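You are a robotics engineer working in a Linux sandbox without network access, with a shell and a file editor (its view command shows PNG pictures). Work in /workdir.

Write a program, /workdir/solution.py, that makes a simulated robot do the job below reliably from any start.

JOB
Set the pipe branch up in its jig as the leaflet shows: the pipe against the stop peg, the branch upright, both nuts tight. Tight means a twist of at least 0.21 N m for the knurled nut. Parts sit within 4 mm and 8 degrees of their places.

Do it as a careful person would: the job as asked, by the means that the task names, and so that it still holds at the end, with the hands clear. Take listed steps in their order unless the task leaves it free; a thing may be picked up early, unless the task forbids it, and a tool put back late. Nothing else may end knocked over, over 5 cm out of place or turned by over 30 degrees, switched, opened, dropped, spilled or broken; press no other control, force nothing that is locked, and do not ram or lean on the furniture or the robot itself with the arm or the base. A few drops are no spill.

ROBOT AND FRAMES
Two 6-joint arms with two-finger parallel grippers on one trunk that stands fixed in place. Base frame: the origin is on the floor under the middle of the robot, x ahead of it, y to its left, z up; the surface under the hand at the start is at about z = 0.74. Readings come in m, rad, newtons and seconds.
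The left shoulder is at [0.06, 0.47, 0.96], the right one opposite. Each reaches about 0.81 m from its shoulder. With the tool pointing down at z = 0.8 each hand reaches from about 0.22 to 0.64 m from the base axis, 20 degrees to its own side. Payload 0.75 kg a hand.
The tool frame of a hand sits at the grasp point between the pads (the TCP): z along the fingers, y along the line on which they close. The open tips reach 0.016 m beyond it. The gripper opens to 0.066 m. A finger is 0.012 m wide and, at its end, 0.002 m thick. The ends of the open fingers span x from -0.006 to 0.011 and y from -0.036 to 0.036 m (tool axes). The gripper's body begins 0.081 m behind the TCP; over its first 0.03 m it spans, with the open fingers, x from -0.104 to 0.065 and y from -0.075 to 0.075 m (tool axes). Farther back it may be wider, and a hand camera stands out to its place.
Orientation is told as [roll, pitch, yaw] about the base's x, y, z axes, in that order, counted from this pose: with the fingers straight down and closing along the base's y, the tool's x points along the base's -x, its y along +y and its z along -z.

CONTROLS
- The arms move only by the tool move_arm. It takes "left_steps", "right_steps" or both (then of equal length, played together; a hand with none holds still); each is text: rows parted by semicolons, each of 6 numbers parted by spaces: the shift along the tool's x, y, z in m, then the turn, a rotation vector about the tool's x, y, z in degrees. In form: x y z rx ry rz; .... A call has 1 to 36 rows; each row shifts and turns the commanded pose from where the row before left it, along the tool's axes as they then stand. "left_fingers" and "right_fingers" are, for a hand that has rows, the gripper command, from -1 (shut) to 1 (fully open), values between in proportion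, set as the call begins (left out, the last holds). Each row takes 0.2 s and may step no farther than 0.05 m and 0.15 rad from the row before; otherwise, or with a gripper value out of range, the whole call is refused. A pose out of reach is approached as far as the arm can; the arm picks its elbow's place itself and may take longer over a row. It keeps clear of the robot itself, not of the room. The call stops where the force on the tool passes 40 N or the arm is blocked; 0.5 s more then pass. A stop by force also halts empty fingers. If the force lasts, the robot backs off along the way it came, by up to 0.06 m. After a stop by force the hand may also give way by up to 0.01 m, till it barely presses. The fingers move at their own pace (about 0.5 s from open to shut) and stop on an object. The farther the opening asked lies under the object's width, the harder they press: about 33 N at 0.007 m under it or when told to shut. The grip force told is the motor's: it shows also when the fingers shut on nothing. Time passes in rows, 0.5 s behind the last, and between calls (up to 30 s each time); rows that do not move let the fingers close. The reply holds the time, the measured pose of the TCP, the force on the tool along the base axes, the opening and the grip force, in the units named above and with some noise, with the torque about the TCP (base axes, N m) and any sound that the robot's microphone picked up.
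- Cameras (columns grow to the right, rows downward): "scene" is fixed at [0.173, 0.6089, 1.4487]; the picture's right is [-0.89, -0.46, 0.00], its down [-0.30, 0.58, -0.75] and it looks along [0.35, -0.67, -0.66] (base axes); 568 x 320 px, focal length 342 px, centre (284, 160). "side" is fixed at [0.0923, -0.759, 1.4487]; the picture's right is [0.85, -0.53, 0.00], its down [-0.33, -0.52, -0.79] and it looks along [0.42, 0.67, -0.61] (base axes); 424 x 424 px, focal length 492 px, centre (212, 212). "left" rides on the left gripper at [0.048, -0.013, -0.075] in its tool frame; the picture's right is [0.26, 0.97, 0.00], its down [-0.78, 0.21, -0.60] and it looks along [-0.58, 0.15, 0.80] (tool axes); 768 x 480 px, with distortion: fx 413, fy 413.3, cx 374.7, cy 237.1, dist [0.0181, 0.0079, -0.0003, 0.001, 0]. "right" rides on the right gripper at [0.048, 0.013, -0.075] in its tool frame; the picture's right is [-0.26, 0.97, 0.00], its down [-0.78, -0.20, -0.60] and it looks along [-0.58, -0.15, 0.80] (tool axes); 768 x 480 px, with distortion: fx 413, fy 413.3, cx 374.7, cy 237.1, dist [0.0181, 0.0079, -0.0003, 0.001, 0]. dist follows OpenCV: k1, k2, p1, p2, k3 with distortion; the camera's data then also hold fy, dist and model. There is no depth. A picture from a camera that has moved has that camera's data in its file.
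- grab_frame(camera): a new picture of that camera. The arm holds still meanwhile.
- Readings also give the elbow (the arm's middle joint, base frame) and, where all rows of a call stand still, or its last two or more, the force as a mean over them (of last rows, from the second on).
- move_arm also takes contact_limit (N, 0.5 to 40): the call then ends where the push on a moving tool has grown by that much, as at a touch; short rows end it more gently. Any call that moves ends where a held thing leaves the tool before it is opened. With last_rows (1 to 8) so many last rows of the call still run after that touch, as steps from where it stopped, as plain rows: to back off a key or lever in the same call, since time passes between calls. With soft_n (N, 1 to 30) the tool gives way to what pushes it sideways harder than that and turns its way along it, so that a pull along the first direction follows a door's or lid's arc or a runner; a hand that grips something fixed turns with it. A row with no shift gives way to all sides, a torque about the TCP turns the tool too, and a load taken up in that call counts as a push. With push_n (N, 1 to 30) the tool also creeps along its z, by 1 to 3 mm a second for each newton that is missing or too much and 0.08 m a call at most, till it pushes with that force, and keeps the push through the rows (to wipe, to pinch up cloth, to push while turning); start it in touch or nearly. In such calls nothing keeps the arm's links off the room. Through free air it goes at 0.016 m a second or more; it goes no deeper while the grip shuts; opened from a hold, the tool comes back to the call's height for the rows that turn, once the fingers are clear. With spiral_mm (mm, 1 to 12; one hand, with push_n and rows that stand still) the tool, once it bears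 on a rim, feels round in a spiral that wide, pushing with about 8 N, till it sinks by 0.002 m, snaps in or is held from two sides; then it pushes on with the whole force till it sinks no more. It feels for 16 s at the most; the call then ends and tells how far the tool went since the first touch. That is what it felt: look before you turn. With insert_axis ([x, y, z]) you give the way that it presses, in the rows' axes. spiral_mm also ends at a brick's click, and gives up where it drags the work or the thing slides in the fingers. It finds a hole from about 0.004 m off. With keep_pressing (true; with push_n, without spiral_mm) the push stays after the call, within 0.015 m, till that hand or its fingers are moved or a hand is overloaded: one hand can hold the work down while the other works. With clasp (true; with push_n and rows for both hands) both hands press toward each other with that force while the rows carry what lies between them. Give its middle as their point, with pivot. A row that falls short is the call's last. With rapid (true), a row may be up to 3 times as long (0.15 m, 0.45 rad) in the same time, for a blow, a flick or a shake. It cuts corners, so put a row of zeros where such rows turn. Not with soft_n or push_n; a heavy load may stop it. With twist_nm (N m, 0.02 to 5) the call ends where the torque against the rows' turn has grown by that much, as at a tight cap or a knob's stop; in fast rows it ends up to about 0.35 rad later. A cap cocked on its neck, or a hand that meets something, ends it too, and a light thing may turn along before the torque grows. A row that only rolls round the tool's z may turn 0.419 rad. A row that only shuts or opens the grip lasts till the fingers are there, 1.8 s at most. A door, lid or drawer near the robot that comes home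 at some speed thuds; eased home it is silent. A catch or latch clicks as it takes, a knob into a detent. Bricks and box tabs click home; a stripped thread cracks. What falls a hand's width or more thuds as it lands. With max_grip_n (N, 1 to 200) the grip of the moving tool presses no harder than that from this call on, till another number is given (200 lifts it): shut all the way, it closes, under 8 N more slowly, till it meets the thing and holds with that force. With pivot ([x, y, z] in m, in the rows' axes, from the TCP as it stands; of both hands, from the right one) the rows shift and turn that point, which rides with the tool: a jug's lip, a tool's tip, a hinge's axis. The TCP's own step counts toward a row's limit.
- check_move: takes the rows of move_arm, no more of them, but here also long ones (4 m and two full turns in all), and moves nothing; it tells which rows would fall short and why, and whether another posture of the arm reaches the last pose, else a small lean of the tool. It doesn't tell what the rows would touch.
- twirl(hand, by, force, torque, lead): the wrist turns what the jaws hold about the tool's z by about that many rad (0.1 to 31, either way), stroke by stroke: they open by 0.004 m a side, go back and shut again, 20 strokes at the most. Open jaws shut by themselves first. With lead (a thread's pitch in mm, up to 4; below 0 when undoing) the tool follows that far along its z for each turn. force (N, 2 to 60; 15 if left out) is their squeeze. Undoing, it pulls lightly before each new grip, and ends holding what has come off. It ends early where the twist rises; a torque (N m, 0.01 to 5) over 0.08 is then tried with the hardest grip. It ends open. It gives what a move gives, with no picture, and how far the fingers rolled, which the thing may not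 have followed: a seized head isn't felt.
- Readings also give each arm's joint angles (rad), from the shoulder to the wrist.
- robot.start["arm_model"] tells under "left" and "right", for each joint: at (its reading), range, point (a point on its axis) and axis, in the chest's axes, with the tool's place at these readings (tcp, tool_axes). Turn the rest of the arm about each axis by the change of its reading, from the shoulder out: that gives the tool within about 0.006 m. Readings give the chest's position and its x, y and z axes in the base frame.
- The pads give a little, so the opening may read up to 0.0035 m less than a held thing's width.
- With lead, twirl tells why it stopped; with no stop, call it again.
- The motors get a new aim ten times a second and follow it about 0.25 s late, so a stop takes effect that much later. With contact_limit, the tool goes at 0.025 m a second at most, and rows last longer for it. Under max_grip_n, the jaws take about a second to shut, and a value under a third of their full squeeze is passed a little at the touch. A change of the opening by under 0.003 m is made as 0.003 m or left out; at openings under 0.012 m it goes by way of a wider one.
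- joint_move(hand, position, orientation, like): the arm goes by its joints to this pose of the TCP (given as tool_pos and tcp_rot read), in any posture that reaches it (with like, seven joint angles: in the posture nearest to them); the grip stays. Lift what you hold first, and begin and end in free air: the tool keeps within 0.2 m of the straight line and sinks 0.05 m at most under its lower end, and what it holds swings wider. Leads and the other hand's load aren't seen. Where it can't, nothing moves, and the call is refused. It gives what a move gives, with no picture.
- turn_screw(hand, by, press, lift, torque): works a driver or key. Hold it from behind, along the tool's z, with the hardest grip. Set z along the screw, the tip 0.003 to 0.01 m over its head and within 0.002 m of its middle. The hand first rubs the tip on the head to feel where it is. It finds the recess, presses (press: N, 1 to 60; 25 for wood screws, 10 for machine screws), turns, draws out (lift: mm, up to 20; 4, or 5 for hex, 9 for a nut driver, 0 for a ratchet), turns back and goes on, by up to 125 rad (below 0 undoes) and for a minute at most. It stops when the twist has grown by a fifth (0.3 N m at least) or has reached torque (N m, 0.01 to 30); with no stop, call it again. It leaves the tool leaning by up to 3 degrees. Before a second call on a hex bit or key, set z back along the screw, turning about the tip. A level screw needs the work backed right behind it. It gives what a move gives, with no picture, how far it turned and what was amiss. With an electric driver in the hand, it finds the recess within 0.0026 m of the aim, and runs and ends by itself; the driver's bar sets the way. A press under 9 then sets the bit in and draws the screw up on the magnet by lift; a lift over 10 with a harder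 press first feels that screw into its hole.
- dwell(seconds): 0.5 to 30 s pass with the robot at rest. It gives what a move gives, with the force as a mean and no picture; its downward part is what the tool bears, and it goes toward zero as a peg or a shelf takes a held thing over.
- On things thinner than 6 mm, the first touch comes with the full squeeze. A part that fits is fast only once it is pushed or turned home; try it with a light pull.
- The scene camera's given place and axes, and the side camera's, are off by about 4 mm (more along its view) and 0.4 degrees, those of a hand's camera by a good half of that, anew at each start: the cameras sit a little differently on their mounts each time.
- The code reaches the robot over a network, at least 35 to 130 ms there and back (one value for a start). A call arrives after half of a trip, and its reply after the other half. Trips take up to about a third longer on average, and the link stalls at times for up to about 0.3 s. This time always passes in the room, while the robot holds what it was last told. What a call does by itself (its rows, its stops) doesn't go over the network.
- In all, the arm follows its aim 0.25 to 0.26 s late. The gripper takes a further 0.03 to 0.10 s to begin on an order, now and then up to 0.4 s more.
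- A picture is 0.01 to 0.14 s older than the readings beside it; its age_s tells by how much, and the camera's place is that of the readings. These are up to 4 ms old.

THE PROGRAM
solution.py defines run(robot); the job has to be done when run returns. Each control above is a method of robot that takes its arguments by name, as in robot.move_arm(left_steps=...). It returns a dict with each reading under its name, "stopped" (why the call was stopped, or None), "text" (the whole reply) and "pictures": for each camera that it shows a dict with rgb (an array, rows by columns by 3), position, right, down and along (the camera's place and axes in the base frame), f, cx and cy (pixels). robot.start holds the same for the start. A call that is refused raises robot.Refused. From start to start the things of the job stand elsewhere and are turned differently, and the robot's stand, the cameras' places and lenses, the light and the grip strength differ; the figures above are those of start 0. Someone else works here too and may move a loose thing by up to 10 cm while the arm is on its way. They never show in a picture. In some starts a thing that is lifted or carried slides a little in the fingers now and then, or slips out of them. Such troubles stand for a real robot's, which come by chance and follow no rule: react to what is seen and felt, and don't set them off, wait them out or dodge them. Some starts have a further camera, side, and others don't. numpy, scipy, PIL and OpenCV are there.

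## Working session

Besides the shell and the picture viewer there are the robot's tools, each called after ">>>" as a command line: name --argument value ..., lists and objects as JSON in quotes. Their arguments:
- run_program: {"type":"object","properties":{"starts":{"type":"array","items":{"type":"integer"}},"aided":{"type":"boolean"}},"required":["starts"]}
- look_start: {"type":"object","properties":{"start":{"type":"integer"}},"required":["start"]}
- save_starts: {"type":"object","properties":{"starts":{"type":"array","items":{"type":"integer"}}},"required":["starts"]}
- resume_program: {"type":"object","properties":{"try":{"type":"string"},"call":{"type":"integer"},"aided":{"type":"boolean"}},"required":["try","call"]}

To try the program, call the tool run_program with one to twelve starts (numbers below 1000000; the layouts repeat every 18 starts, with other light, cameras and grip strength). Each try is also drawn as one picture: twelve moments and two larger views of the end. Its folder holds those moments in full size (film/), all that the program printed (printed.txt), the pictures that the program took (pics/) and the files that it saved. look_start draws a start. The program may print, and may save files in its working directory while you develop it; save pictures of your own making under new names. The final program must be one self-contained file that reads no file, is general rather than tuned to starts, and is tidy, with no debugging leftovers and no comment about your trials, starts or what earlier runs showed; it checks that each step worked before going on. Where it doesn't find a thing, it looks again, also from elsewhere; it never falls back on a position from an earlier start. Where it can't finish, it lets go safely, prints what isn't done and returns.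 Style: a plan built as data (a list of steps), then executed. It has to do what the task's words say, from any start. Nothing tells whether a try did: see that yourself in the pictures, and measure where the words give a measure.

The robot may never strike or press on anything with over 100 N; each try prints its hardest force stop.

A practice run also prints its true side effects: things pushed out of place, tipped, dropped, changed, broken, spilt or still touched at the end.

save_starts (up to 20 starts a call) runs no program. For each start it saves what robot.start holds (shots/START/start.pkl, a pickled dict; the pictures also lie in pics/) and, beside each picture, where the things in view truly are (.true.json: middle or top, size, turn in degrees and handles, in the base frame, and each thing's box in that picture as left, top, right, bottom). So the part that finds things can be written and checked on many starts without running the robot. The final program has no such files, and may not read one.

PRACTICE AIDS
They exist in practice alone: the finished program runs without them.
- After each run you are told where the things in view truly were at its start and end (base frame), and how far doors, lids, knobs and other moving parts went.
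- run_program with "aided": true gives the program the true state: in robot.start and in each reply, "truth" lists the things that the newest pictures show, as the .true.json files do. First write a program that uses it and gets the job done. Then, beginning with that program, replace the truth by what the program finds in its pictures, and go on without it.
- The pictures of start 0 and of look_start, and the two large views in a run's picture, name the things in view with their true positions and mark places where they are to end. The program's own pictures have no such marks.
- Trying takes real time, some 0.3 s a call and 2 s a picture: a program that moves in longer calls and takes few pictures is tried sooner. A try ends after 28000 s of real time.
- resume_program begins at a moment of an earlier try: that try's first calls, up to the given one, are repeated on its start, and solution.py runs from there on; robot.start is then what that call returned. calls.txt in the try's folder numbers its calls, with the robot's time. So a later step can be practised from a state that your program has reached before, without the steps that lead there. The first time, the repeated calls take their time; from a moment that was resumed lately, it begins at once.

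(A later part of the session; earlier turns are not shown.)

```bash
cd /workdir && ls -la src dev && cat src/00_head.py src/10_shapes.py src/20_things.py
```

```text
dev:
total 560
drwxr-xr-x 2 agent agent   4096 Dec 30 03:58 .
drwxr-xr-x 9 agent agent   4096 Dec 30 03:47 ..
-rw-r--r-- 1 agent agent  37015 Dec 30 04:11 built.py
-rw-r--r-- 1 agent agent    836 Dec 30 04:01 e1.py
-rw-r--r-- 1 agent agent   1381 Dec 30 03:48 fitfinger.py
-rw-r--r-- 1 agent agent    424 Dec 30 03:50 fitfinger2.py
-rw-r--r-- 1 agent agent   1098 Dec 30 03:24 geo.py
-rw-r--r-- 1 agent agent 467483 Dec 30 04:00 jigfits.pkl
-rw-r--r-- 1 agent agent   3539 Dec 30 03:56 kfit.py
-rw-r--r-- 1 agent agent   2488 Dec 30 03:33 kin.py
-rw-r--r-- 1 agent agent    873 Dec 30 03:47 lib.py
-rw-r--r-- 1 agent agent   1354 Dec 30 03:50 mask.py
-rw-r--r-- 1 agent agent   1208 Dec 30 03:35 mont.py
-rw-r--r-- 1 agent agent   7143 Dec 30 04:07 pm.py
-rw-r--r-- 1 agent agent    703 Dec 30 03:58 refit.py
-rw-r--r-- 1 agent agent   3009 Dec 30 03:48 shapefit.py

src:
total 56
drwxr-xr-x 2 agent agent  4096 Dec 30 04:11 .
drwxr-xr-x 9 agent agent  4096 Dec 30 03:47 ..
-rw-r--r-- 1 agent agent  1991 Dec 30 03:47 00_head.py
-rw-r--r-- 1 agent agent  7398 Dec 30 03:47 10_shapes.py
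-rw-r--r-- 1 agent agent  4458 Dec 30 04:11 20_things.py
-rw-r--r-- 1 agent agent  2159 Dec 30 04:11 25_belief.py
-rw-r--r-- 1 agent agent 10318 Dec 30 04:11 30_vision.py
-rw-r--r-- 1 agent agent  7653 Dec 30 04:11 40_arm.py
-rw-r--r-- 1 agent agent  3038 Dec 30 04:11 45_view.py
"""Set the pipe branch up in its jig.

Lengths are in metres (drawings in millimetres), angles in radians, poses are
4 x 4 matrices in the base frame unless a name says otherwise.
"""
from dataclasses import dataclass, field
from itertools import product

import cv2
import numpy as np
from scipy.optimize import minimize
from scipy.spatial import ConvexHull
from scipy.spatial.transform import Rotation

MM = 0.001
DEG = np.pi / 180
UP = np.array([0.0, 0.0, 1.0])


# ---------------------------------------------------------------- poses

def pose(rot=None, pos=(0, 0, 0)):
    out = np.eye(4)
    if rot is not None:
        out[:3, :3] = rot
    out[:3, 3] = pos
    return out


def shift(x=0.0, y=0.0, z=0.0):
    return pose(pos=(x, y, z))


def turn(vector):
    return pose(cv2.Rodrigues(np.asarray(vector, float))[0])


def rot_x(angle):
    return turn((angle, 0, 0))


def rot_y(angle):
    return turn((0, angle, 0))


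def rot_z(angle):
    return turn((0, 0, angle))


def inverse(a):
    return pose(a[:3, :3].T, -a[:3, :3].T @ a[:3, 3])


def carry(a, points):
    return np.asarray(points, float) @ a[:3, :3].T + a[:3, 3]


def nudge(step):
    """The pose of a small step: three shifts, then a rotation vector."""
    return shift(*step[:3]) @ turn(step[3:])


def step_of(a):
    return np.r_[a[:3, 3], Rotation.from_matrix(a[:3, :3]).as_rotvec()]


def adjoint(a):
    """Takes a small step in the frame a to the same motion in a's parent frame."""
    out = np.zeros((6, 6))
    out[:3, :3] = out[3:, 3:] = a[:3, :3]
    out[:3, 3:] = np.cross(a[:3, 3], a[:3, :3].T).T
    return out


def unit(v):
    return v / np.maximum(np.linalg.norm(v, axis=-1, keepdims=True), 1e-12)


def wrap(angle, period=2 * np.pi):
    return (angle + period / 2) % period - period / 2


def lean(a):
    """How far the z axis of a pose leans from the vertical."""
    return np.arccos(np.clip(a[2, 2], -1, 1))


def heading(a):
    return np.arctan2(a[1, 0] - a[0, 1], a[0, 0] + a[1, 1])


# ---------------------------------------------------------------- solids

def polygon_distance(corners, points):
    """Signed distance of plane points from a polygon, below zero inside."""
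    a, side = corners, np.roll(corners, -1, 0) - corners
    dx, dy = points[:, :1] - a[:, 0], points[:, 1:] - a[:, 1]
    t = np.clip((dx * side[:, 0] + dy * side[:, 1]) / (side ** 2).sum(1), 0, 1)
    gap = np.hypot(dx - t * side[:, 0], dy - t * side[:, 1]).min(1)
    crossed = ((dy >= 0) != (dy >= side[:, 1])) & ((dx * side[:, 1] < dy * side[:, 0]) == (side[:, 1] > 0))
    return np.where(crossed.sum(1) % 2 == 1, -gap, gap)


def line_points(a, b):
    count = int(np.linalg.norm(b - a) / MM + 0.63) + 1
    return a + np.outer((np.arange(count) + 0.5) / count, b - a), np.tile(unit(b - a), (count, 1))


def loop_points(place, radius):
    """Points and tangents of the closed curve place(angle)."""
    count = int(2 * np.pi * radius / (0.7 * MM)) + 6
    angle = np.arange(count) * 2 * np.pi / count
    return place(angle), unit(place(angle + 0.01) - place(angle - 0.01))


def ring_points(radius, z):
    return loop_points(lambda a: np.c_[radius * np.cos(a), radius * np.sin(a), z + 0 * a], radius)


class Lathe:
    """A profile of (radius, height) corners, listed anticlockwise, turned about z."""

    def __init__(self, profile, at=np.eye(4), rings=None):
        self.profile, self.at = np.array(profile, float) * MM, at
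        self.rings = range(len(profile)) if rings is None else rings
        radius, z = self.profile[:, 0].max(), self.profile[:, 1]
        self.box = np.array([[-radius, -radius, z.min()], [radius, radius, z.max()]])
        self.section = self.profile.copy()
        self.section[self.profile[:, 0] == 0, 0] = -radius

    def distance(self, p):
        return polygon_distance(self.section, np.c_[np.hypot(p[:, 0], p[:, 1]), p[:, 2]])

    def creases(self):
        return [ring_points(*self.profile[k]) for k in self.rings if self.profile[k, 0] > 0]

    def outlines(self, eye):
        out = []
        for (r0, z0), (r1, z1) in zip(self.profile, np.roll(self.profile, -1, 0)):
            if z1 - z0 < 1.9 * MM or r0 == 0:
                continue
            cosine = (r0 + (r1 - r0) * (eye[2] - z0) / (z1 - z0)) / max(np.hypot(eye[0], eye[1]), 1e-9)
            if abs(cosine) < 0.95:
                for angle in np.arctan2(eye[1], eye[0]) + np.arccos(cosine) * np.array([-1, 1]):
                    way = np.array([np.cos(angle), np.sin(angle), 0])
                    out.append(line_points(r0 * way + z0 * UP, r1 * way + z1 * UP))
        return out


class Prism:
    """A polygon in x and z, drawn out along y to both sides."""

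    def __init__(self, corners, thickness, at=np.eye(4)):
        self.corners, self.half, self.at = np.array(corners, float) * MM, thickness * MM / 2, at
        self.box = np.insert([self.corners.min(0), self.corners.max(0)], 1, [-self.half, self.half], axis=1)

    def distance(self, p):
        flat, deep = polygon_distance(self.corners, p[:, ::2]), np.abs(p[:, 1]) - self.half
        return np.minimum(np.maximum(flat, deep), 0) + np.hypot(np.maximum(flat, 0), np.maximum(deep, 0))

    def creases(self):
        near, far = (np.insert(self.corners, 1, y, axis=1) for y in (-self.half, self.half))
        pairs = ((near, np.roll(near, -1, 0)), (far, np.roll(far, -1, 0)), (near, far))
        return [line_points(a, b) for starts, ends in pairs for a, b in zip(starts, ends)]

    def outlines(self, eye):
        return []


class Hull:
    """The convex hull of some corners; only the listed pairs of them count as edges."""

    def __init__(self, corners, edges=(), at=np.eye(4)):
        self.corners, self.edges, self.at = np.array(corners, float) * MM, edges, at
        self.faces = np.unique(ConvexHull(self.corners).equations.round(7), axis=0)
        self.box = np.array([self.corners.min(0), self.corners.max(0)])

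    def distance(self, p):
        return (p @ self.faces[:, :3].T + self.faces[:, 3]).max(1)

    def creases(self):
        return [line_points(self.corners[a], self.corners[b]) for a, b in self.edges]

    def outlines(self, eye):
        return []


def at_mm(x=0.0, y=0.0, z=0.0):
    return shift(x * MM, y * MM, z * MM)


def rod(radius, low, high, at=np.eye(4), rings=None):
    return Lathe([(0, low), (radius, low), (radius, high), (0, high)], at, rings)


def brick(x0, x1, y0, y1, z0, z1):
    return Prism([(x0, z0), (x1, z0), (x1, z1), (x0, z1)], y1 - y0, at_mm(y=(y0 + y1) / 2))


class Shape:
    """Solids less their bores, with the edges by which a camera knows them."""

    def __init__(self, solids, bores=(), curves=()):
        self.solids, self.bores = solids, bores
        self.creases = list(curves) + [(carry(s.at, p), t @ s.at[:3, :3].T)
                                       for s in (*solids, *bores) for p, t in s.creases()]
        corners = np.vstack([carry(s.at, list(product(*s.box.T))) for s in solids])
        self.box = np.array([corners.min(0), corners.max(0)])
        self.corners = np.array(list(product(*self.box.T)))
        self.middle = self.box.mean(0)
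        self.radius = np.linalg.norm(self.box[1] - self.middle)

    def bored(self, p):
        """How deep points lie in a bore."""
        depth = np.full(len(p), -np.inf)
        for bore in self.bores:
            local = carry(inverse(bore.at), p)
            near = ((local > bore.box[0] - MM) & (local < bore.box[1] + MM)).all(1)
            if near.any():
                inside = bore.box[1, 0] - np.hypot(local[near, 0], local[near, 1])
                depth[near] = np.maximum(depth[near], inside)
        return depth

    def distance(self, p):
        whole = np.min([s.distance(carry(inverse(s.at), p)) for s in self.solids], axis=0)
        return np.maximum(whole, self.bored(p))

    def edges(self, eye):
        """Points, tangents and the number of the edge that each belongs to."""
        edges = self.creases + [(carry(s.at, p), t @ s.at[:3, :3].T) for s in self.solids
                                for p, t in s.outlines(carry(inverse(s.at), eye))]
        number = np.concatenate([np.full(len(p), k) for k, (p, _) in enumerate(edges)])
        return np.vstack([p for p, _ in edges]), np.vstack([t for _, t in edges]), number

    def hides(self, points, eye):
        """Which points the shape hides from the eye."""
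        hidden = np.zeros(len(points), bool)
        share = np.r_[0.01, 0.03, np.linspace(0.06, 0.97, 12)]
        for solid in self.solids:
            back = inverse(solid.at)
            start = carry(back, points)
            way = carry(back, eye) - start + 1e-12
            low, high = (solid.box[0] - start) / way, (solid.box[1] - start) / way
            enter = np.maximum(np.minimum(low, high).max(1), 0)
            leave = np.minimum(np.maximum(low, high).min(1), 1)
            rays = np.flatnonzero((leave > enter + 0.002) & ~hidden)
            if len(rays):
                t = enter[rays, None] + (leave - enter)[rays, None] * share
                probe = (start[rays, None] + t[..., None] * way[rays, None]).reshape(-1, 3)
                inside = solid.distance(probe) < -0.12 * MM
                if self.bores and inside.any():
                    inside[inside] = self.bored(carry(solid.at, probe[inside])) < -0.12 * MM
                hidden[rays] = inside.reshape(t.shape).any(1)
        return hidden



# ---------------------------------------------------------------- the jig and its parts
# The world frame lies on the table under the middle of the clamped pipe, with the pipe along y.

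PLATE_TOP = 15.5
DOWEL_X, DOWEL_Y = 36, 98
STUD_X, STUD_Y, STUD_TOP = 36.15, 60, PLATE_TOP + 91.1
HEEL_X, HEEL_TOP = 68.1, PLATE_TOP + 62.4
PEG_Y = -128.55
PIPE_RADIUS = 21
PIPE_AXIS = PLATE_TOP + 41.7


def jig_shape():
    def on_plate(x, y):
        return at_mm(x, y, PLATE_TOP)

    solids = [brick(-58, 85.8, -154.9, 154.9, 0, PLATE_TOP)]
    dowel = [(0, 0), (3.8, 0), (3.8, 11.7), (2.65, 15.1), (0, 15.1)]
    stud = [(0, 0), (3.8, 0), (3.8, 89.5), (3.1, 91.1), (0, 91.1)]
    heel = [(0, 0), (7.85, 0), (7.85, 62.3), (3, 62.3), (3, 73.7), (1.5, 76), (0, 76)]
    for end in (-1, 1):
        solids += [Lathe(stud, on_plate(STUD_X, end * STUD_Y), rings=[1, 3]),
                   Lathe(heel, on_plate(HEEL_X, end * STUD_Y), rings=[1, 2, 5])]
        for side in (-1, 1):
            solids += [Lathe(dowel, on_plate(side * DOWEL_X, end * DOWEL_Y), rings=[1, 3]),
                       rod(5.2, 0, 1.3, on_plate(13.9 + side * 59.9, end * 142.9), rings=[2])]
    return Shape(solids, [rod(5.9, 0, PLATE_TOP, at_mm(y=PEG_Y), rings=[2])])


def vee_shape():
    half = [(46, 0), (46, 9.7), (26, 9.7), (26, 34), (22, 34)]
    outline = half + [(0, 11.9)] + [(-x, z) for x, z in half[::-1]]
    return Shape([Prism(outline, 24)], [rod(4.3, 0, 9.7, at_mm(x)) for x in (-DOWEL_X, DOWEL_X)])


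def strap_shape():
    return Shape([brick(-45.5, 45.5, -11, 11, 0, 9.8)],
                 [rod(4.55, 0, 9.8, at_mm(2.5)), rod(3.5, 0, 9.8, at_mm(34.5))])


def cut_curve(radius, pipe_axis):
    """Where an upright cylinder meets the top of the pipe, which lies along x at that height."""
    r, big = radius * MM, PIPE_RADIUS * MM
    return loop_points(lambda a: np.c_[r * np.cos(a), r * np.sin(a),
                                       pipe_axis * MM + np.sqrt(big ** 2 - (r * np.sin(a)) ** 2)], r)


def pipe_shape():
    along_x = rot_y(np.pi / 2)
    mouths = [ring_points(19 * MM, end * 120 * MM) for end in (-1, 1)]
    curves = [(carry(along_x, p), carry(along_x, t)) for p, t in mouths] + [cut_curve(10, 0)]
    return Shape([rod(PIPE_RADIUS, -120, 120, along_x)], curves=curves)


SADDLE_AXIS = -12.4


def saddle_shape():
    profile = [(7.9, 0), (17, 0), (17, 29.6), (12.2, 29.6), (10.9, 28.3), (10.9, 16.5), (7.9, 16.5)]
    mouth = rod(PIPE_RADIUS - 0.2, -20, 20, at_mm(z=SADDLE_AXIS) @ rot_y(np.pi / 2), rings=[])
    return Shape([Lathe(profile, rings=[2, 4, 6])], [mouth], [cut_curve(17, SADDLE_AXIS)])


def flange_shape():
    profile = [(10.9, 0), (16, 0), (16, 8), (29, 8), (29, 18), (7.8, 18), (7.8, 12), (10.9, 12)]
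    return Shape([Lathe(profile)], [rod(2.75, 8, 18, rot_z(a * DEG) @ at_mm(22.4)) for a in (45, 135, 225, 315)])


def peg_shape():
    return Shape([Lathe([(0, 0), (4.2, 0), (5.6, 1.6), (5.6, 14), (8, 14), (8, 62), (0, 62)], rings=[1, 2, 4, 5])])


def branch_shape():
    profile = [(7.8, 0), (9.4, 0), (10.5, 1.3), (10.5, 58.7), (9.4, 60), (7.8, 60)]
    return Shape([Lathe(profile, rings=[0, 2, 3, 5])])


def nut_shape():
    return Shape([Lathe([(4.3, 0), (8, 0), (8, 5.4), (15, 5.4), (15, 16), (4.3, 16)])])


JIG = jig_shape()


# ---------------------------------------------------------------- the hand

PINCH = at_mm(3.5, 0, 10)       # the middle of what the pads grip, in the tool frame
WIDEST = 66 * MM


def finger_tips(opening):
    """The ends of both fingers, with the edges that the hand's camera sees sharply."""
    corners = [(9.2, 0, 15.8), (-0.8, 0, 15.8), (9.2, 1.7, 15.8), (-0.8, 1.7, 15.8),
               (17, 4.4, -25), (17, 20.7, -25), (-15.2, 4, -25), (-15.2, 20.7, -25)]
    return Shape([Hull([(x, side * (y + opening / MM / 2 - 0.1), z) for x, y, z in corners],
                       [(0, 1), (0, 4), (2, 5), (1, 6)]) for side in (1, -1)])


def finger_hulls(opening):
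    """Convex solids that together enclose both fingers."""
    wedge = [(x, y, 15.8) for x in (9.2, -0.8) for y in (0, 1.7)] + list(product((19.9, -20.5), (5.7, 27.7), [-40]))
    knuckle = [(18.3 + 10.3 * np.cos(a), y, -49.6 + 10.3 * np.sin(a))
               for a in np.arange(12) * np.pi / 6 for y in (5.8, 26)]
    root = list(product((-26, 21), (6, 26), (-40, -80)))
    return [Hull([(x, side * (y + opening / MM / 2), z) for x, y, z in corners])
            for side in (1, -1) for corners in (wedge, knuckle, root)]
```

```bash
cd /workdir && cat src/25_belief.py src/30_vision.py
```

```text
# ---------------------------------------------------------------- what is believed

def doubt(millimetres, degrees, about=np.eye(4)):
    """The covariance of a small step, told by its spreads in the frame about."""
    sizes = np.r_[np.broadcast_to(millimetres, 3) * MM, np.broadcast_to(degrees, 3) * DEG]
    return adjoint(about) @ np.diag(sizes ** 2) @ adjoint(about).T


@dataclass(eq=False)
class Guess:
    """A pose, or six joint offsets, with its place in the belief."""
    value: np.ndarray
    index: slice


class Belief:
    """A Kalman filter over the small errors of all guesses.

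    A measured step depends on them through links: pairs of a guess and a 6 x 6 matrix.
    """

    def __init__(self):
        self.guesses = []
        self.cov = np.zeros((0, 0))

    def add(self, value, spread):
        guess = Guess(value, slice(len(self.cov), len(self.cov) + 6))
        self.guesses.append(guess)
        self.cov = np.pad(self.cov, (0, 6))
        self.fade(guess, 0, spread)
        return guess

    def fade(self, guess, kept, spread):
        """Keeps only a share of what is known of a guess's error, and adds new doubt."""
        self.cov[guess.index] *= kept
        self.cov[:, guess.index] *= kept
        self.cov[guess.index, guess.index] += spread

    def reset(self, guess, value, spread):
        guess.value = value
        self.fade(guess, 0, spread)

    def slope(self, links):
        out = np.zeros((6, len(self.cov)))
        for guess, matrix in links:
            out[:, guess.index] += matrix
        return out

    def spread(self, links):
        slope = self.slope(links)
        return slope @ self.cov @ slope.T

    def learn(self, links, info, pull):
        slope = self.slope(links)
        shared = self.cov @ slope.T
        gain = shared @ np.linalg.inv(np.eye(6) + info @ slope @ shared)
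        change = gain @ pull
        self.cov = self.cov - gain @ info @ shared.T
        self.cov = (self.cov + self.cov.T) / 2
        for guess in self.guesses:
            step = change[guess.index]
            guess.value = guess.value + step if guess.value.ndim == 1 else guess.value @ nudge(step)

# ---------------------------------------------------------------- pictures

class Picture:
    """One camera picture, with its lens."""

    def __init__(self, data):
        self.rgb = data["rgb"]
        self.size = np.array(self.rgb.shape[1::-1])
        self.focal = np.array([data["f"], data.get("fy", data["f"])])
        self.centre = np.array([data["cx"], data["cy"]])
        self.dist = np.array(data.get("dist", np.zeros(5)), float)
        axes = Rotation.from_matrix(np.array([data["right"], data["down"], data["along"]]).T)
        self.told = pose(axes.as_matrix(), data["position"])
        tone = cv2.GaussianBlur(100 * np.sqrt((self.rgb.astype(np.float32) + 12) / 255), (0, 0), 0.8)
        self.slopes = [cv2.Sobel(tone, cv2.CV_32F, *d, scale=1 / 8) for d in ((1, 0), (0, 1))]
        self.grain = float(np.median(np.linalg.norm(self.slopes[0][::4, ::4], axis=2))) + 0.05
        self.fingers = []
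        self.open_view = np.ones(self.rgb.shape[:2], np.uint8)

    def cover(self, hulls, seen_at):
        """Notes the hand's own fingers, convex solids whose frame lies at seen_at before the camera."""
        for hull in hulls:
            self.fingers.append(hull.faces @ inverse(seen_at))
            p = carry(seen_at, hull.corners)
            pixels = p[:, :2] / np.maximum(p[:, 2:], 3 * MM) * self.focal + self.centre
            cv2.fillConvexPoly(self.open_view, cv2.convexHull(np.rint(pixels).astype(np.int32)), 0)
        self.open_view = cv2.erode(self.open_view, np.ones((7, 7), np.uint8))

    def sees(self, p):
        """Which points in the camera's frame are in the picture and not behind a finger."""
        seen = self.shows(self.project(p))
        for faces in self.fingers:
            rate = p @ faces[:, :3].T + 1e-12
            reach = (0.6 * MM - faces[:, 3]) / rate
            enter = np.where(rate < 0, reach, 0).max(1)
            leave = np.where(rate > 0, reach, 1).min(1)
            seen &= enter > np.minimum(leave, 1)
        return seen

    def project(self, p):
        """Pixels of points in the camera's frame; far outside where they can't be seen."""
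        depth = np.maximum(p[..., 2], 1e-4)
        x, y = p[..., 0] / depth, p[..., 1] / depth
        k1, k2, p1, p2, k3 = self.dist
        r2 = np.minimum(x * x + y * y, 3)
        gain = 1 + r2 * (k1 + r2 * (k2 + r2 * k3))
        u = x * gain + 2 * p1 * x * y + p2 * (r2 + 2 * x * x)
        v = y * gain + 2 * p2 * x * y + p1 * (r2 + 2 * y * y)
        return np.where(p[..., 2:] > 0.01, np.stack([u, v], -1) * self.focal + self.centre, -1e4)

    def shows(self, pixels, border=3):
        return ((pixels > border) & (pixels < self.size - 1 - border)).all(-1)

    def edge_strength(self, pixels, normals, offsets):
        """How clearly the picture has an edge across each normal, at these offsets along it."""
        across = along = 0
        tangents = normals[:, ::-1] * [1, -1]
        for aside in (-1.3, 0, 1.3):
            at = (pixels + aside * tangents)[:, None] + offsets[:, None] * normals[:, None]
            gx, gy = (cv2.remap(s, at.astype(np.float32), None, cv2.INTER_LINEAR) for s in self.slopes)
            across = across + gx * normals[:, None, :1] + gy * normals[:, None, 1:]
            along = along + gx * tangents[:, None, :1] + gy * tangents[:, None, 1:]
        across, along = (np.linalg.norm(g, axis=2) / (3 * self.grain) for g in (across, along))
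        return across, across ** 2 / (across ** 2 + 5 * along ** 2 + 1e-6)


@dataclass
class Trace:
    """The visible edge points of a shape in a picture."""
    points: np.ndarray
    pixels: np.ndarray
    normals: np.ndarray
    edge: np.ndarray
    slope: np.ndarray       # pixels along the normal for a small step of the shape in its own frame


def trace(picture, shape, seen_at, screens=(), spacing=4.0):
    """seen_at is the shape's pose in the camera's frame; screens are (shape, pose) that may hide it."""
    eye = inverse(seen_at)[:3, 3]
    points, tangents, edge = shape.edges(eye)
    pixels = picture.project(carry(seen_at, points))
    way = (picture.project(carry(seen_at, points + tangents * 1e-4)) - pixels) * 10
    length = np.linalg.norm(way, axis=1)
    keep = picture.shows(pixels) & (length > 0.2)
    count = np.floor(np.cumsum(np.where(keep, length, 0)) / spacing)
    keep = np.flatnonzero(keep & (np.diff(count, prepend=-1) > 0))
    keep = keep[picture.sees(carry(seen_at, points[keep])) & (shape.bored(points[keep]) < 0.1 * MM)]
    for screen, at in ((shape, seen_at), *screens):
        keep = keep[~screen.hides(carry(inverse(at) @ seen_at, points[keep]), inverse(at)[:3, 3])]
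    points, pixels, normals = points[keep], pixels[keep], unit(way[keep])[:, ::-1] * [1, -1]
    moved = picture.project(carry(seen_at, points[:, None] + 1e-5 * np.eye(3))) - pixels[:, None]
    pull = (moved * normals[:, None]).sum(2) / 1e-5
    return Trace(points, pixels, normals, edge[keep], np.c_[pull, np.cross(points, pull)])


def edge_peaks(picture, traced, reach):
    """The likeliest edges along each normal: their offsets and how much each counts."""
    offsets = np.arange(-reach - 1, reach + 1.1, 0.5)
    strength, aligned = picture.edge_strength(traced.pixels, traced.normals, offsets)
    before, here, after = strength[:, :-4], strength[:, 2:-2], strength[:, 4:]
    peak = (here >= strength[:, 1:-3]) & (here > strength[:, 3:-1]) & (here > before) & (here > after)
    offset = offsets[2:-2] + 0.5 * (before - after) / np.minimum(before + after - 2 * here, -1e-6)
    clear = np.maximum(here - 1, 0)
    weight = peak * aligned[:, 2:-2] * clear / (clear + 3)
    best = np.argsort(-weight, axis=1)[:, :min(6, 2 + reach // 3)]
    return np.take_along_axis(np.where(peak, offset, 0), best, 1), np.take_along_axis(weight, best, 1)


@dataclass
class Fit:
    """Where a shape lies in the camera's frame, and how well the picture tells it."""
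    at: np.ndarray
    step: np.ndarray        # the step from the guess, in the shape's frame
    info: np.ndarray        # information from the picture about that step, ...
    pull: np.ndarray        # ... and info times the step that the picture alone would take
    support: float          # mean weight of the edges found under the shape's edge points
    count: int
    score: float


CLUTTER = 0.12


def settle(slope, offset, weight, share, starts, widths):
    """Draws trial steps (in standard deviations) onto the edges through ever narrower windows."""
    steps = starts
    for width in widths:
        miss = offset - (steps @ slope.T)[..., None]
        near = weight * np.exp(-0.5 * (miss / width) ** 2)
        total = near.sum(2)
        aim = (near * offset).sum(2) / (total + 1e-9)
        trust = share * total / (total + CLUTTER) / width ** 2
        info = (slope.T * trust[:, None]) @ slope + np.eye(slope.shape[1])
        steps = np.linalg.solve(info, ((trust * aim) @ slope)[..., None])[..., 0]
    score = (share * np.log1p(total / CLUTTER)).sum(1) - 0.5 * (steps ** 2).sum(1)
    best = score.argmax()
    return steps[best], trust[best], aim[best], total[best], score[best]


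def trial_steps(slope, offset, weight, share, start, reach):
    """The most promising of many steps along the directions that move the outline most."""
    _, sizes, ways = np.linalg.svd(slope / np.sqrt(len(slope)), full_matrices=False)
    ways = ways[:4][sizes[:4] > 0.8]
    if not len(ways):
        return start[None]
    draws = np.random.default_rng(0).normal(size=(min(40 * 5 ** len(ways), 3000), len(ways)))
    steps = start + 1.2 * draws @ ways
    some = np.arange(0, len(slope), 1 + len(slope) // 250)
    width = np.clip(sizes[0] / 5, 1.2, 3)
    grid = np.arange(-reach - 8, reach + 9)
    near = weight[some, None] * np.exp(-0.5 * ((grid[:, None] - offset[some, None]) / width) ** 2)
    table = (share[some, None] * len(slope) / len(some)) * np.log1p(near.max(2) / (2 * CLUTTER))
    column = np.clip(np.rint(steps @ slope[some].T) - grid[0], 0, len(grid) - 1).astype(int)
    score = table[np.arange(len(some)), column].sum(1) - 0.5 * (steps ** 2).sum(1)
    return np.vstack([start, steps[np.argsort(-score)[:11]]])


def fit(picture, bodies, guess, spread, screens=(), start=np.zeros(6), rounds=3):
    """Fits a rigid group of bodies, each (shape, pose in the group), to the picture's edges.

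    guess is the group's pose in the camera's frame and spread the covariance
    of the step that may be needed from there; the search begins at the step start.
    """
    values, vectors = np.linalg.eigh(spread)
    root = (vectors * np.sqrt(np.maximum(values, 0)))[:, values > 1e-14]
    step = np.linalg.pinv(root) @ start
    for number in range(rounds):
        at = guess @ nudge(root @ step)
        traces = trace_group(picture, bodies, at, screens)
        if len(traces.edge) < 8:
            return Fit(guess, np.zeros(6), np.zeros((6, 6)), np.zeros(6), 0.0, 0, 0.0)
        slope = traces.slope @ root
        doubt = np.percentile(np.linalg.norm(slope, axis=1), 80)
        reach = int(np.clip(3 * doubt + 3, 4, (45, 8, 4)[min(number, 2)]))
        offset, weight = edge_peaks(picture, traces, reach)
        share = 1 / (1 + 0.08 * np.bincount(traces.edge)[traces.edge])
        starts, widths = step[None], [1.0, 0.8, 0.7, 0.7]
        offset = offset + (slope @ step)[:, None]
        if number == 0:
            starts = trial_steps(slope, offset, weight, share, step, reach)
        if number < 2:
            widths = [w for w in (3.0, 2.4, 1.9, 1.5, 1.2) if w < doubt + 0.5 and w < reach / 4] + widths
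        step, trust, aim, found, score = settle(slope, offset, weight, share, starts, widths)
    weighted = traces.slope.T * trust
    return Fit(guess @ nudge(root @ step), root @ step, weighted @ traces.slope, weighted @ aim,
               float(np.minimum(found, 1).mean()), len(found), float(score))


def trace_group(picture, bodies, at, screens=()):
    traces = []
    for k, (shape, place) in enumerate(bodies):
        others = [(s, at @ p) for j, (s, p) in enumerate(bodies) if j != k]
        t = trace(picture, shape, at @ place, (*screens, *others))
        traces.append((carry(place, t.points), t.pixels, t.normals, t.edge + 500 * k,
                       t.slope @ adjoint(inverse(place))))
    return Trace(*(np.concatenate(column) for column in zip(*traces)))
```

```bash
cd /workdir && cat src/40_arm.py src/45_view.py dev/lib.py dev/mont.py
```

```text
# ---------------------------------------------------------------- the arms

UPPER_ARM, ELBOW_BEND, FOREARM, HAND = 0.30585, 11.227 * DEG, 0.3, 0.1998
SHOULDER = np.array([0.06, 0.47, 0.96])
TOOL_DOWN = pose(np.diag([-1.0, 1.0, -1.0]))
JOINTS_LOW = np.array([-0.9, -1.2, 0.6, -2.6, 0.25, -2.95])
JOINTS_HIGH = np.array([1.9, 1.12, 2.75, 2.6, 2.1, 2.95])
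OFFSET_SPREAD = np.array([1.0, 0.6, 0.6, 2.5, 1.3, 4.5]) * DEG
SLACK = doubt(0.6, 0.15, at_mm(z=-100))
# How far a joint's command has to lead it, at the least, before it rises or falls.
LEAD_UP = np.array([2, 0, 5, 2, 1, 5]) * 1e-3
LEAD_DOWN = np.array([-2, -22, -1, -3, -6, -4]) * 1e-3


class Trouble(Exception):
    """Something did not go as planned."""


class Arm:
    """One arm. Its joints are told as they read, its poses as they truly are in the world."""

    def __init__(self, robot, name, belief, base):
        self.robot, self.name, self.belief, self.base = robot, name, belief, base
        self.sign = 1 if name == "right" else -1
        self.shoulder = SHOULDER * [1, -self.sign, 1]
        self.offsets = belief.add(np.zeros(6), np.diag(OFFSET_SPREAD ** 2))
        self.slack = belief.add(np.eye(4), SLACK)
        self.joints = None
        self.read(robot.start)
        self.aim = self.told
        self.lead = np.zeros(6)
        self.told_mount = inverse(self.told) @ Picture(robot.start["pictures"][name]).told
        self.mount = belief.add(self.told_mount, doubt([2, 2, 3.5], 0.25))
        self.held = None

    # kinematics

    def frames(self, q):
        """The frames of the six joints and of the tool, in the base frame."""
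        s = self.sign
        waist = shift(*self.shoulder) @ rot_z(s * q[0])
        elbow = waist @ rot_y(q[1] + ELBOW_BEND) @ shift(z=UPPER_ARM) @ rot_y(q[2] - ELBOW_BEND - np.pi / 2)
        wrist = elbow @ shift(FOREARM) @ rot_x(s * q[3])
        tool = wrist @ rot_y(q[4]) @ rot_x(s * q[5]) @ shift(HAND) @ rot_y(np.pi / 2)
        return waist, elbow, wrist, tool

    def forward(self, q):
        return self.frames(q)[-1]

    def jacobian(self, q):
        """The step of the tool, in its own frame, for a small turn of each joint."""
        waist, elbow, wrist, tool = self.frames(q)
        axes = ((waist, 5, self.sign), (waist, 4, 1), (elbow, 4, 1), (wrist, 3, self.sign), (wrist, 4, 1),
                (tool, 5, self.sign))
        return np.array([sign * adjoint(inverse(tool) @ frame)[:, k] for frame, k, sign in axes]).T

    def backward(self, tools):
        """The joints that put the tool at these poses in the base frame; NaN out of reach."""
        rot = tools[..., :3, :3]
        x, y, z = np.moveaxis(tools[..., :3, 3] - HAND * rot[..., 2] - self.shoulder, -1, 0)
        cosine = (x * x + y * y + z * z - UPPER_ARM ** 2 - FOREARM ** 2) / (2 * UPPER_ARM * FOREARM)
        bend = np.arccos(np.where(abs(cosine) <= 1, cosine, np.nan))
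        waist = np.arctan2(y, x)
        upper = np.arctan2(np.hypot(x, y), z) - np.arctan2(FOREARM * np.sin(bend), UPPER_ARM + FOREARM * cosine)
        slope = upper + bend
        along = np.stack([np.sin(slope) * np.cos(waist), np.sin(slope) * np.sin(waist), np.cos(slope)], -1)
        aside = np.stack([-np.sin(waist), np.cos(waist), 0 * waist], -1)
        n = np.stack([along, aside, np.cross(along, aside)], -2) @ rot
        return np.stack([self.sign * waist, upper - ELBOW_BEND, bend + ELBOW_BEND,
                         self.sign * np.arctan2(n[..., 1, 2], -n[..., 2, 2]), np.arccos(np.clip(n[..., 0, 2], -1, 1)),
                         self.sign * np.arctan2(n[..., 0, 1], -n[..., 0, 0])], -1)

    def joints_for(self, hands):
        return self.backward(inverse(self.base.value) @ hands @ inverse(self.slack.value)) - self.offsets.value

    def hand_at(self, joints):
        return self.base.value @ self.forward(joints + self.offsets.value) @ self.slack.value

    @property
    def hand(self):
        return self.hand_at(self.joints)

    def room(self, hands):
        """How far the joints stay inside their working range at these poses; below zero outside."""
        q = self.joints_for(hands)
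        return np.nan_to_num(np.minimum(q - JOINTS_LOW, JOINTS_HIGH - q).min(-1), nan=-1)

    # readings

    def read(self, reply):
        key = self.name + "_"
        rot = Rotation.from_euler("xyz", reply[key + "tcp_rot"]).as_matrix()
        self.told = pose(rot, reply[key + "tool_pos"]) @ TOOL_DOWN
        self.opening = reply[key + "gripper_width"]
        self.force = np.array(reply[key + "force"])
        self.moment = np.array(reply[key + "moment"])
        self.arrive(np.delete(reply[key + "joint angles"], 2))

    def arrive(self, joints):
        """Takes on a new posture, in which less is known of the arm's slack."""
        if self.joints is not None:
            kept = np.exp(-np.sqrt(np.abs(joints - self.joints).max() / 0.3))
            self.slack.value = nudge(kept * step_of(self.slack.value))
            self.belief.fade(self.slack, kept, (1 - kept ** 2) * SLACK)
        self.joints = joints

    # motion

    def send(self, path, fingers=None, **options):
        """Commands a path of joints, a row for each; returns why it was stopped, if it was."""
        for first in range(0, len(path), 36):
            rows = []
            for joints in path[first:first + 36]:
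                step = step_of(inverse(self.aim) @ self.forward(joints))
                row = np.r_[step[:3].round(4), (step[3:] / DEG).round(2)]
                self.aim = self.aim @ nudge(row * [1, 1, 1, DEG, DEG, DEG])
                rows.append(" ".join(f"{value:.4f}" for value in row))
            if fingers is not None:
                options[self.name + "_fingers"] = float(np.clip(2 * fingers / WIDEST - 1, -1, 1))
            self.reply = self.robot.move_arm(**{self.name + "_steps": "; ".join(rows)}, **options)
            self.read(self.reply)
            if self.reply["stopped"]:
                self.aim = self.told
                return self.reply["stopped"]
        return None

    @property
    def command(self):
        return self.backward(self.aim)

    def lead_for(self, change, least):
        """The lead with which the joints make this change against their friction."""
        lead = self.command - self.joints
        return np.where(change > least, np.maximum(lead, LEAD_UP),
                        np.where(change < -least, np.minimum(lead, LEAD_DOWN), lead))

    def rows_for(self, a, b, pace):
        step = step_of(inverse(self.forward(a)) @ self.forward(b))
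        return max(np.linalg.norm(step[:3]) / pace, np.linalg.norm(step[3:]) / min(0.13, 6 * pace + 0.02),
                   np.abs(b - a).max() / 0.2)

    def paced(self, path, pace):
        """Samples a path of joints so that the tool starts softly, keeps a pace a row and stops softly."""
        path = np.array(path)
        length = np.r_[0, np.cumsum([self.rows_for(a, b, pace) + 1e-6 for a, b in zip(path, path[1:])])]
        count = int(length[-1] + 2.7) if length[-1] > 0.7 else 1
        steps = np.minimum(np.minimum(np.arange(1, count + 1), np.arange(count, 0, -1) - 0.3) / 2, 1)
        marks = np.cumsum(steps) / steps.sum() * length[-1]
        return np.array([np.interp(marks, length, column) for column in path.T]).T

    def swing(self, stops, pace=0.04, **options):
        """Moves through postures, straight in the joints from each to the next."""
        stops = [self.command, *stops[:-1], stops[-1] + self.lead_for(stops[-1] - [self.joints, *stops][-2], 0.01)]
        path = np.vstack([np.linspace(a, b, 12) for a, b in zip(stops, stops[1:])])
        return self.send(self.paced(path, pace), **options)


# ---------------------------------------------------------------- looking

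FIT_TRUST = 0.4     # neighbouring edge points share their errors


class View:
    """A picture from a hand's camera, with the posture in which it was taken."""

    def __init__(self, arm, data):
        self.arm, self.opening = arm, arm.opening
        self.picture = Picture(data)
        self.joints = arm.backward(self.picture.told @ inverse(arm.told_mount))
        self.picture.cover(finger_hulls(arm.opening), inverse(arm.mount.value))
        self.resume()

    def resume(self):
        """Makes this the view that the belief about the arm speaks of."""
        self.arm.arrive(self.joints)
        self.camera = self.arm.hand @ self.arm.mount.value

    def links(self, place):
        """How the errors of the arm make a thing at this place in the world seem to move."""
        arm, back = self.arm, inverse(place)
        joints = self.joints + arm.offsets.value
        tool = arm.base.value @ arm.forward(joints)
        return [(arm.base, -adjoint(back @ arm.base.value)),
                (arm.offsets, -adjoint(back @ tool) @ arm.jacobian(joints)),
                (arm.slack, -adjoint(back @ tool @ arm.slack.value)),
                (arm.mount, -adjoint(back @ self.camera))]

    def match(self, bodies, seen_at, links, screens=(), tries=1):
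        """Fits bodies within what the belief allows, from other starts too while the fit is poor."""
        spread = self.arm.belief.spread(links)
        rng = np.random.default_rng(tries)
        best = fit(self.picture, bodies, seen_at, spread, screens)
        for _ in range(tries - 1):
            if best.support > 0.55:
                break
            start = rng.multivariate_normal(np.zeros(6), spread, check_valid="ignore")
            other = fit(self.picture, bodies, seen_at, spread, screens, start)
            best = max(best, other, key=lambda f: f.score)
        return best

    def learn(self, links, found):
        self.arm.belief.learn(links, FIT_TRUST * found.info, FIT_TRUST * found.pull)
        self.camera = self.arm.hand @ self.arm.mount.value

    def check_mount(self):
        """Learns from the fingers' edges how the camera sits on the hand."""
        mount = self.arm.mount
        links = [(mount, -adjoint(mount.value))]
        hulls, self.picture.fingers = self.picture.fingers, []
        found = self.match([(finger_tips(self.opening), np.eye(4))], inverse(mount.value), links)
        self.picture.fingers = hulls
        if found.support > 0.4:
            self.learn(links, found)
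        return found

    def check_jig(self, bodies=(), screens=(), tries=1):
        """Learns from the jig, and from bodies that sit in it, where the camera is."""
        links = self.links(np.eye(4))
        back = inverse(self.camera)
        found = self.match([(JIG, np.eye(4)), *bodies], back, links, [(s, back @ p) for s, p in screens], tries)
        if found.count > 40 and found.support > 0.42:
            self.learn(links, found)
        return found
import glob,pickle,json,sys,time
def load(upto='99'):
    code=''.join(open(f).read() for f in sorted(glob.glob('/workdir/src/*.py')) if f.split('/')[-1][:2]<=upto)
    open('/workdir/dev/built.py','w').write(code)
load()
sys.path.insert(0,'/workdir/dev')
from built import *
from mont import mont,zoom
np.set_printoptions(precision=2,suppress=True,linewidth=200)
def draw(pic,items,box=None,s=2,gamma=0.7):
    """items: list of (pixels,color)"""
    x0,y0,x1,y1=box or (0,0,*pic.size)
    x0=max(0,int(x0));y0=max(0,int(y0));x1=int(x1);y1=int(y1)
    c=cv2.resize(pic.rgb[y0:y1,x0:x1],None,fx=s,fy=s,interpolation=cv2.INTER_CUBIC)
    c=(255*(c/255.)**gamma).astype(np.uint8).copy()
    for px,col in items:
        for u,v in px:
            cv2.circle(c,(int(((u-x0+.5)*s-.5)*16),int(((v-y0+.5)*s-.5)*16)),int(16*(0.6 if s<3 else 1)),col,-1,cv2.LINE_AA,4)
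    return c
import cv2,numpy as np
def mont(ims,cols,out,scale=0.5,gamma=0.7,labels=None):
    ims=[cv2.resize(i,None,fx=scale,fy=scale,interpolation=cv2.INTER_AREA if scale<1 else cv2.INTER_CUBIC) for i in ims]
    H=max(i.shape[0] for i in ims);W=max(i.shape[1] for i in ims)
    o=np.zeros((H*((len(ims)+cols-1)//cols),W*cols,3),np.uint8)
    for k,i in enumerate(ims):
        i=(255*(i/255.)**gamma).astype(np.uint8).copy()
        cv2.putText(i,str(labels[k] if labels else k),(3,14),0,0.5,(255,255,0),1)
        o[k//cols*H:k//cols*H+i.shape[0],k%cols*W:k%cols*W+i.shape[1]]=i
    cv2.imwrite(out,o[:,:,::-1])
def zoom(im,x0,y0,x1,y1,s,out=None,gamma=0.7,grid=20):
    c=cv2.resize(im[y0:y1,x0:x1],None,fx=s,fy=s,interpolation=cv2.INTER_CUBIC)
    c=(255*(c/255.)**gamma).astype(np.uint8).copy()
    if grid:
        for x in range((x0//grid+1)*grid,x1,grid):
            X=int((x-x0+.5)*s-.5);cv2.line(c,(X,0),(X,6),(255,255,0),1);cv2.putText(c,str(x),(X-12,18),0,0.35,(255,255,0),1)
        for y in range((y0//grid+1)*grid,y1,grid):
            Y=int((y-y0+.5)*s-.5);cv2.line(c,(0,Y),(6,Y),(255,255,0),1);cv2.putText(c,str(y),(8,Y+4),0,0.35,(255,255,0),1)
    if out: cv2.imwrite(out,c[:,:,::-1])
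    return c
```

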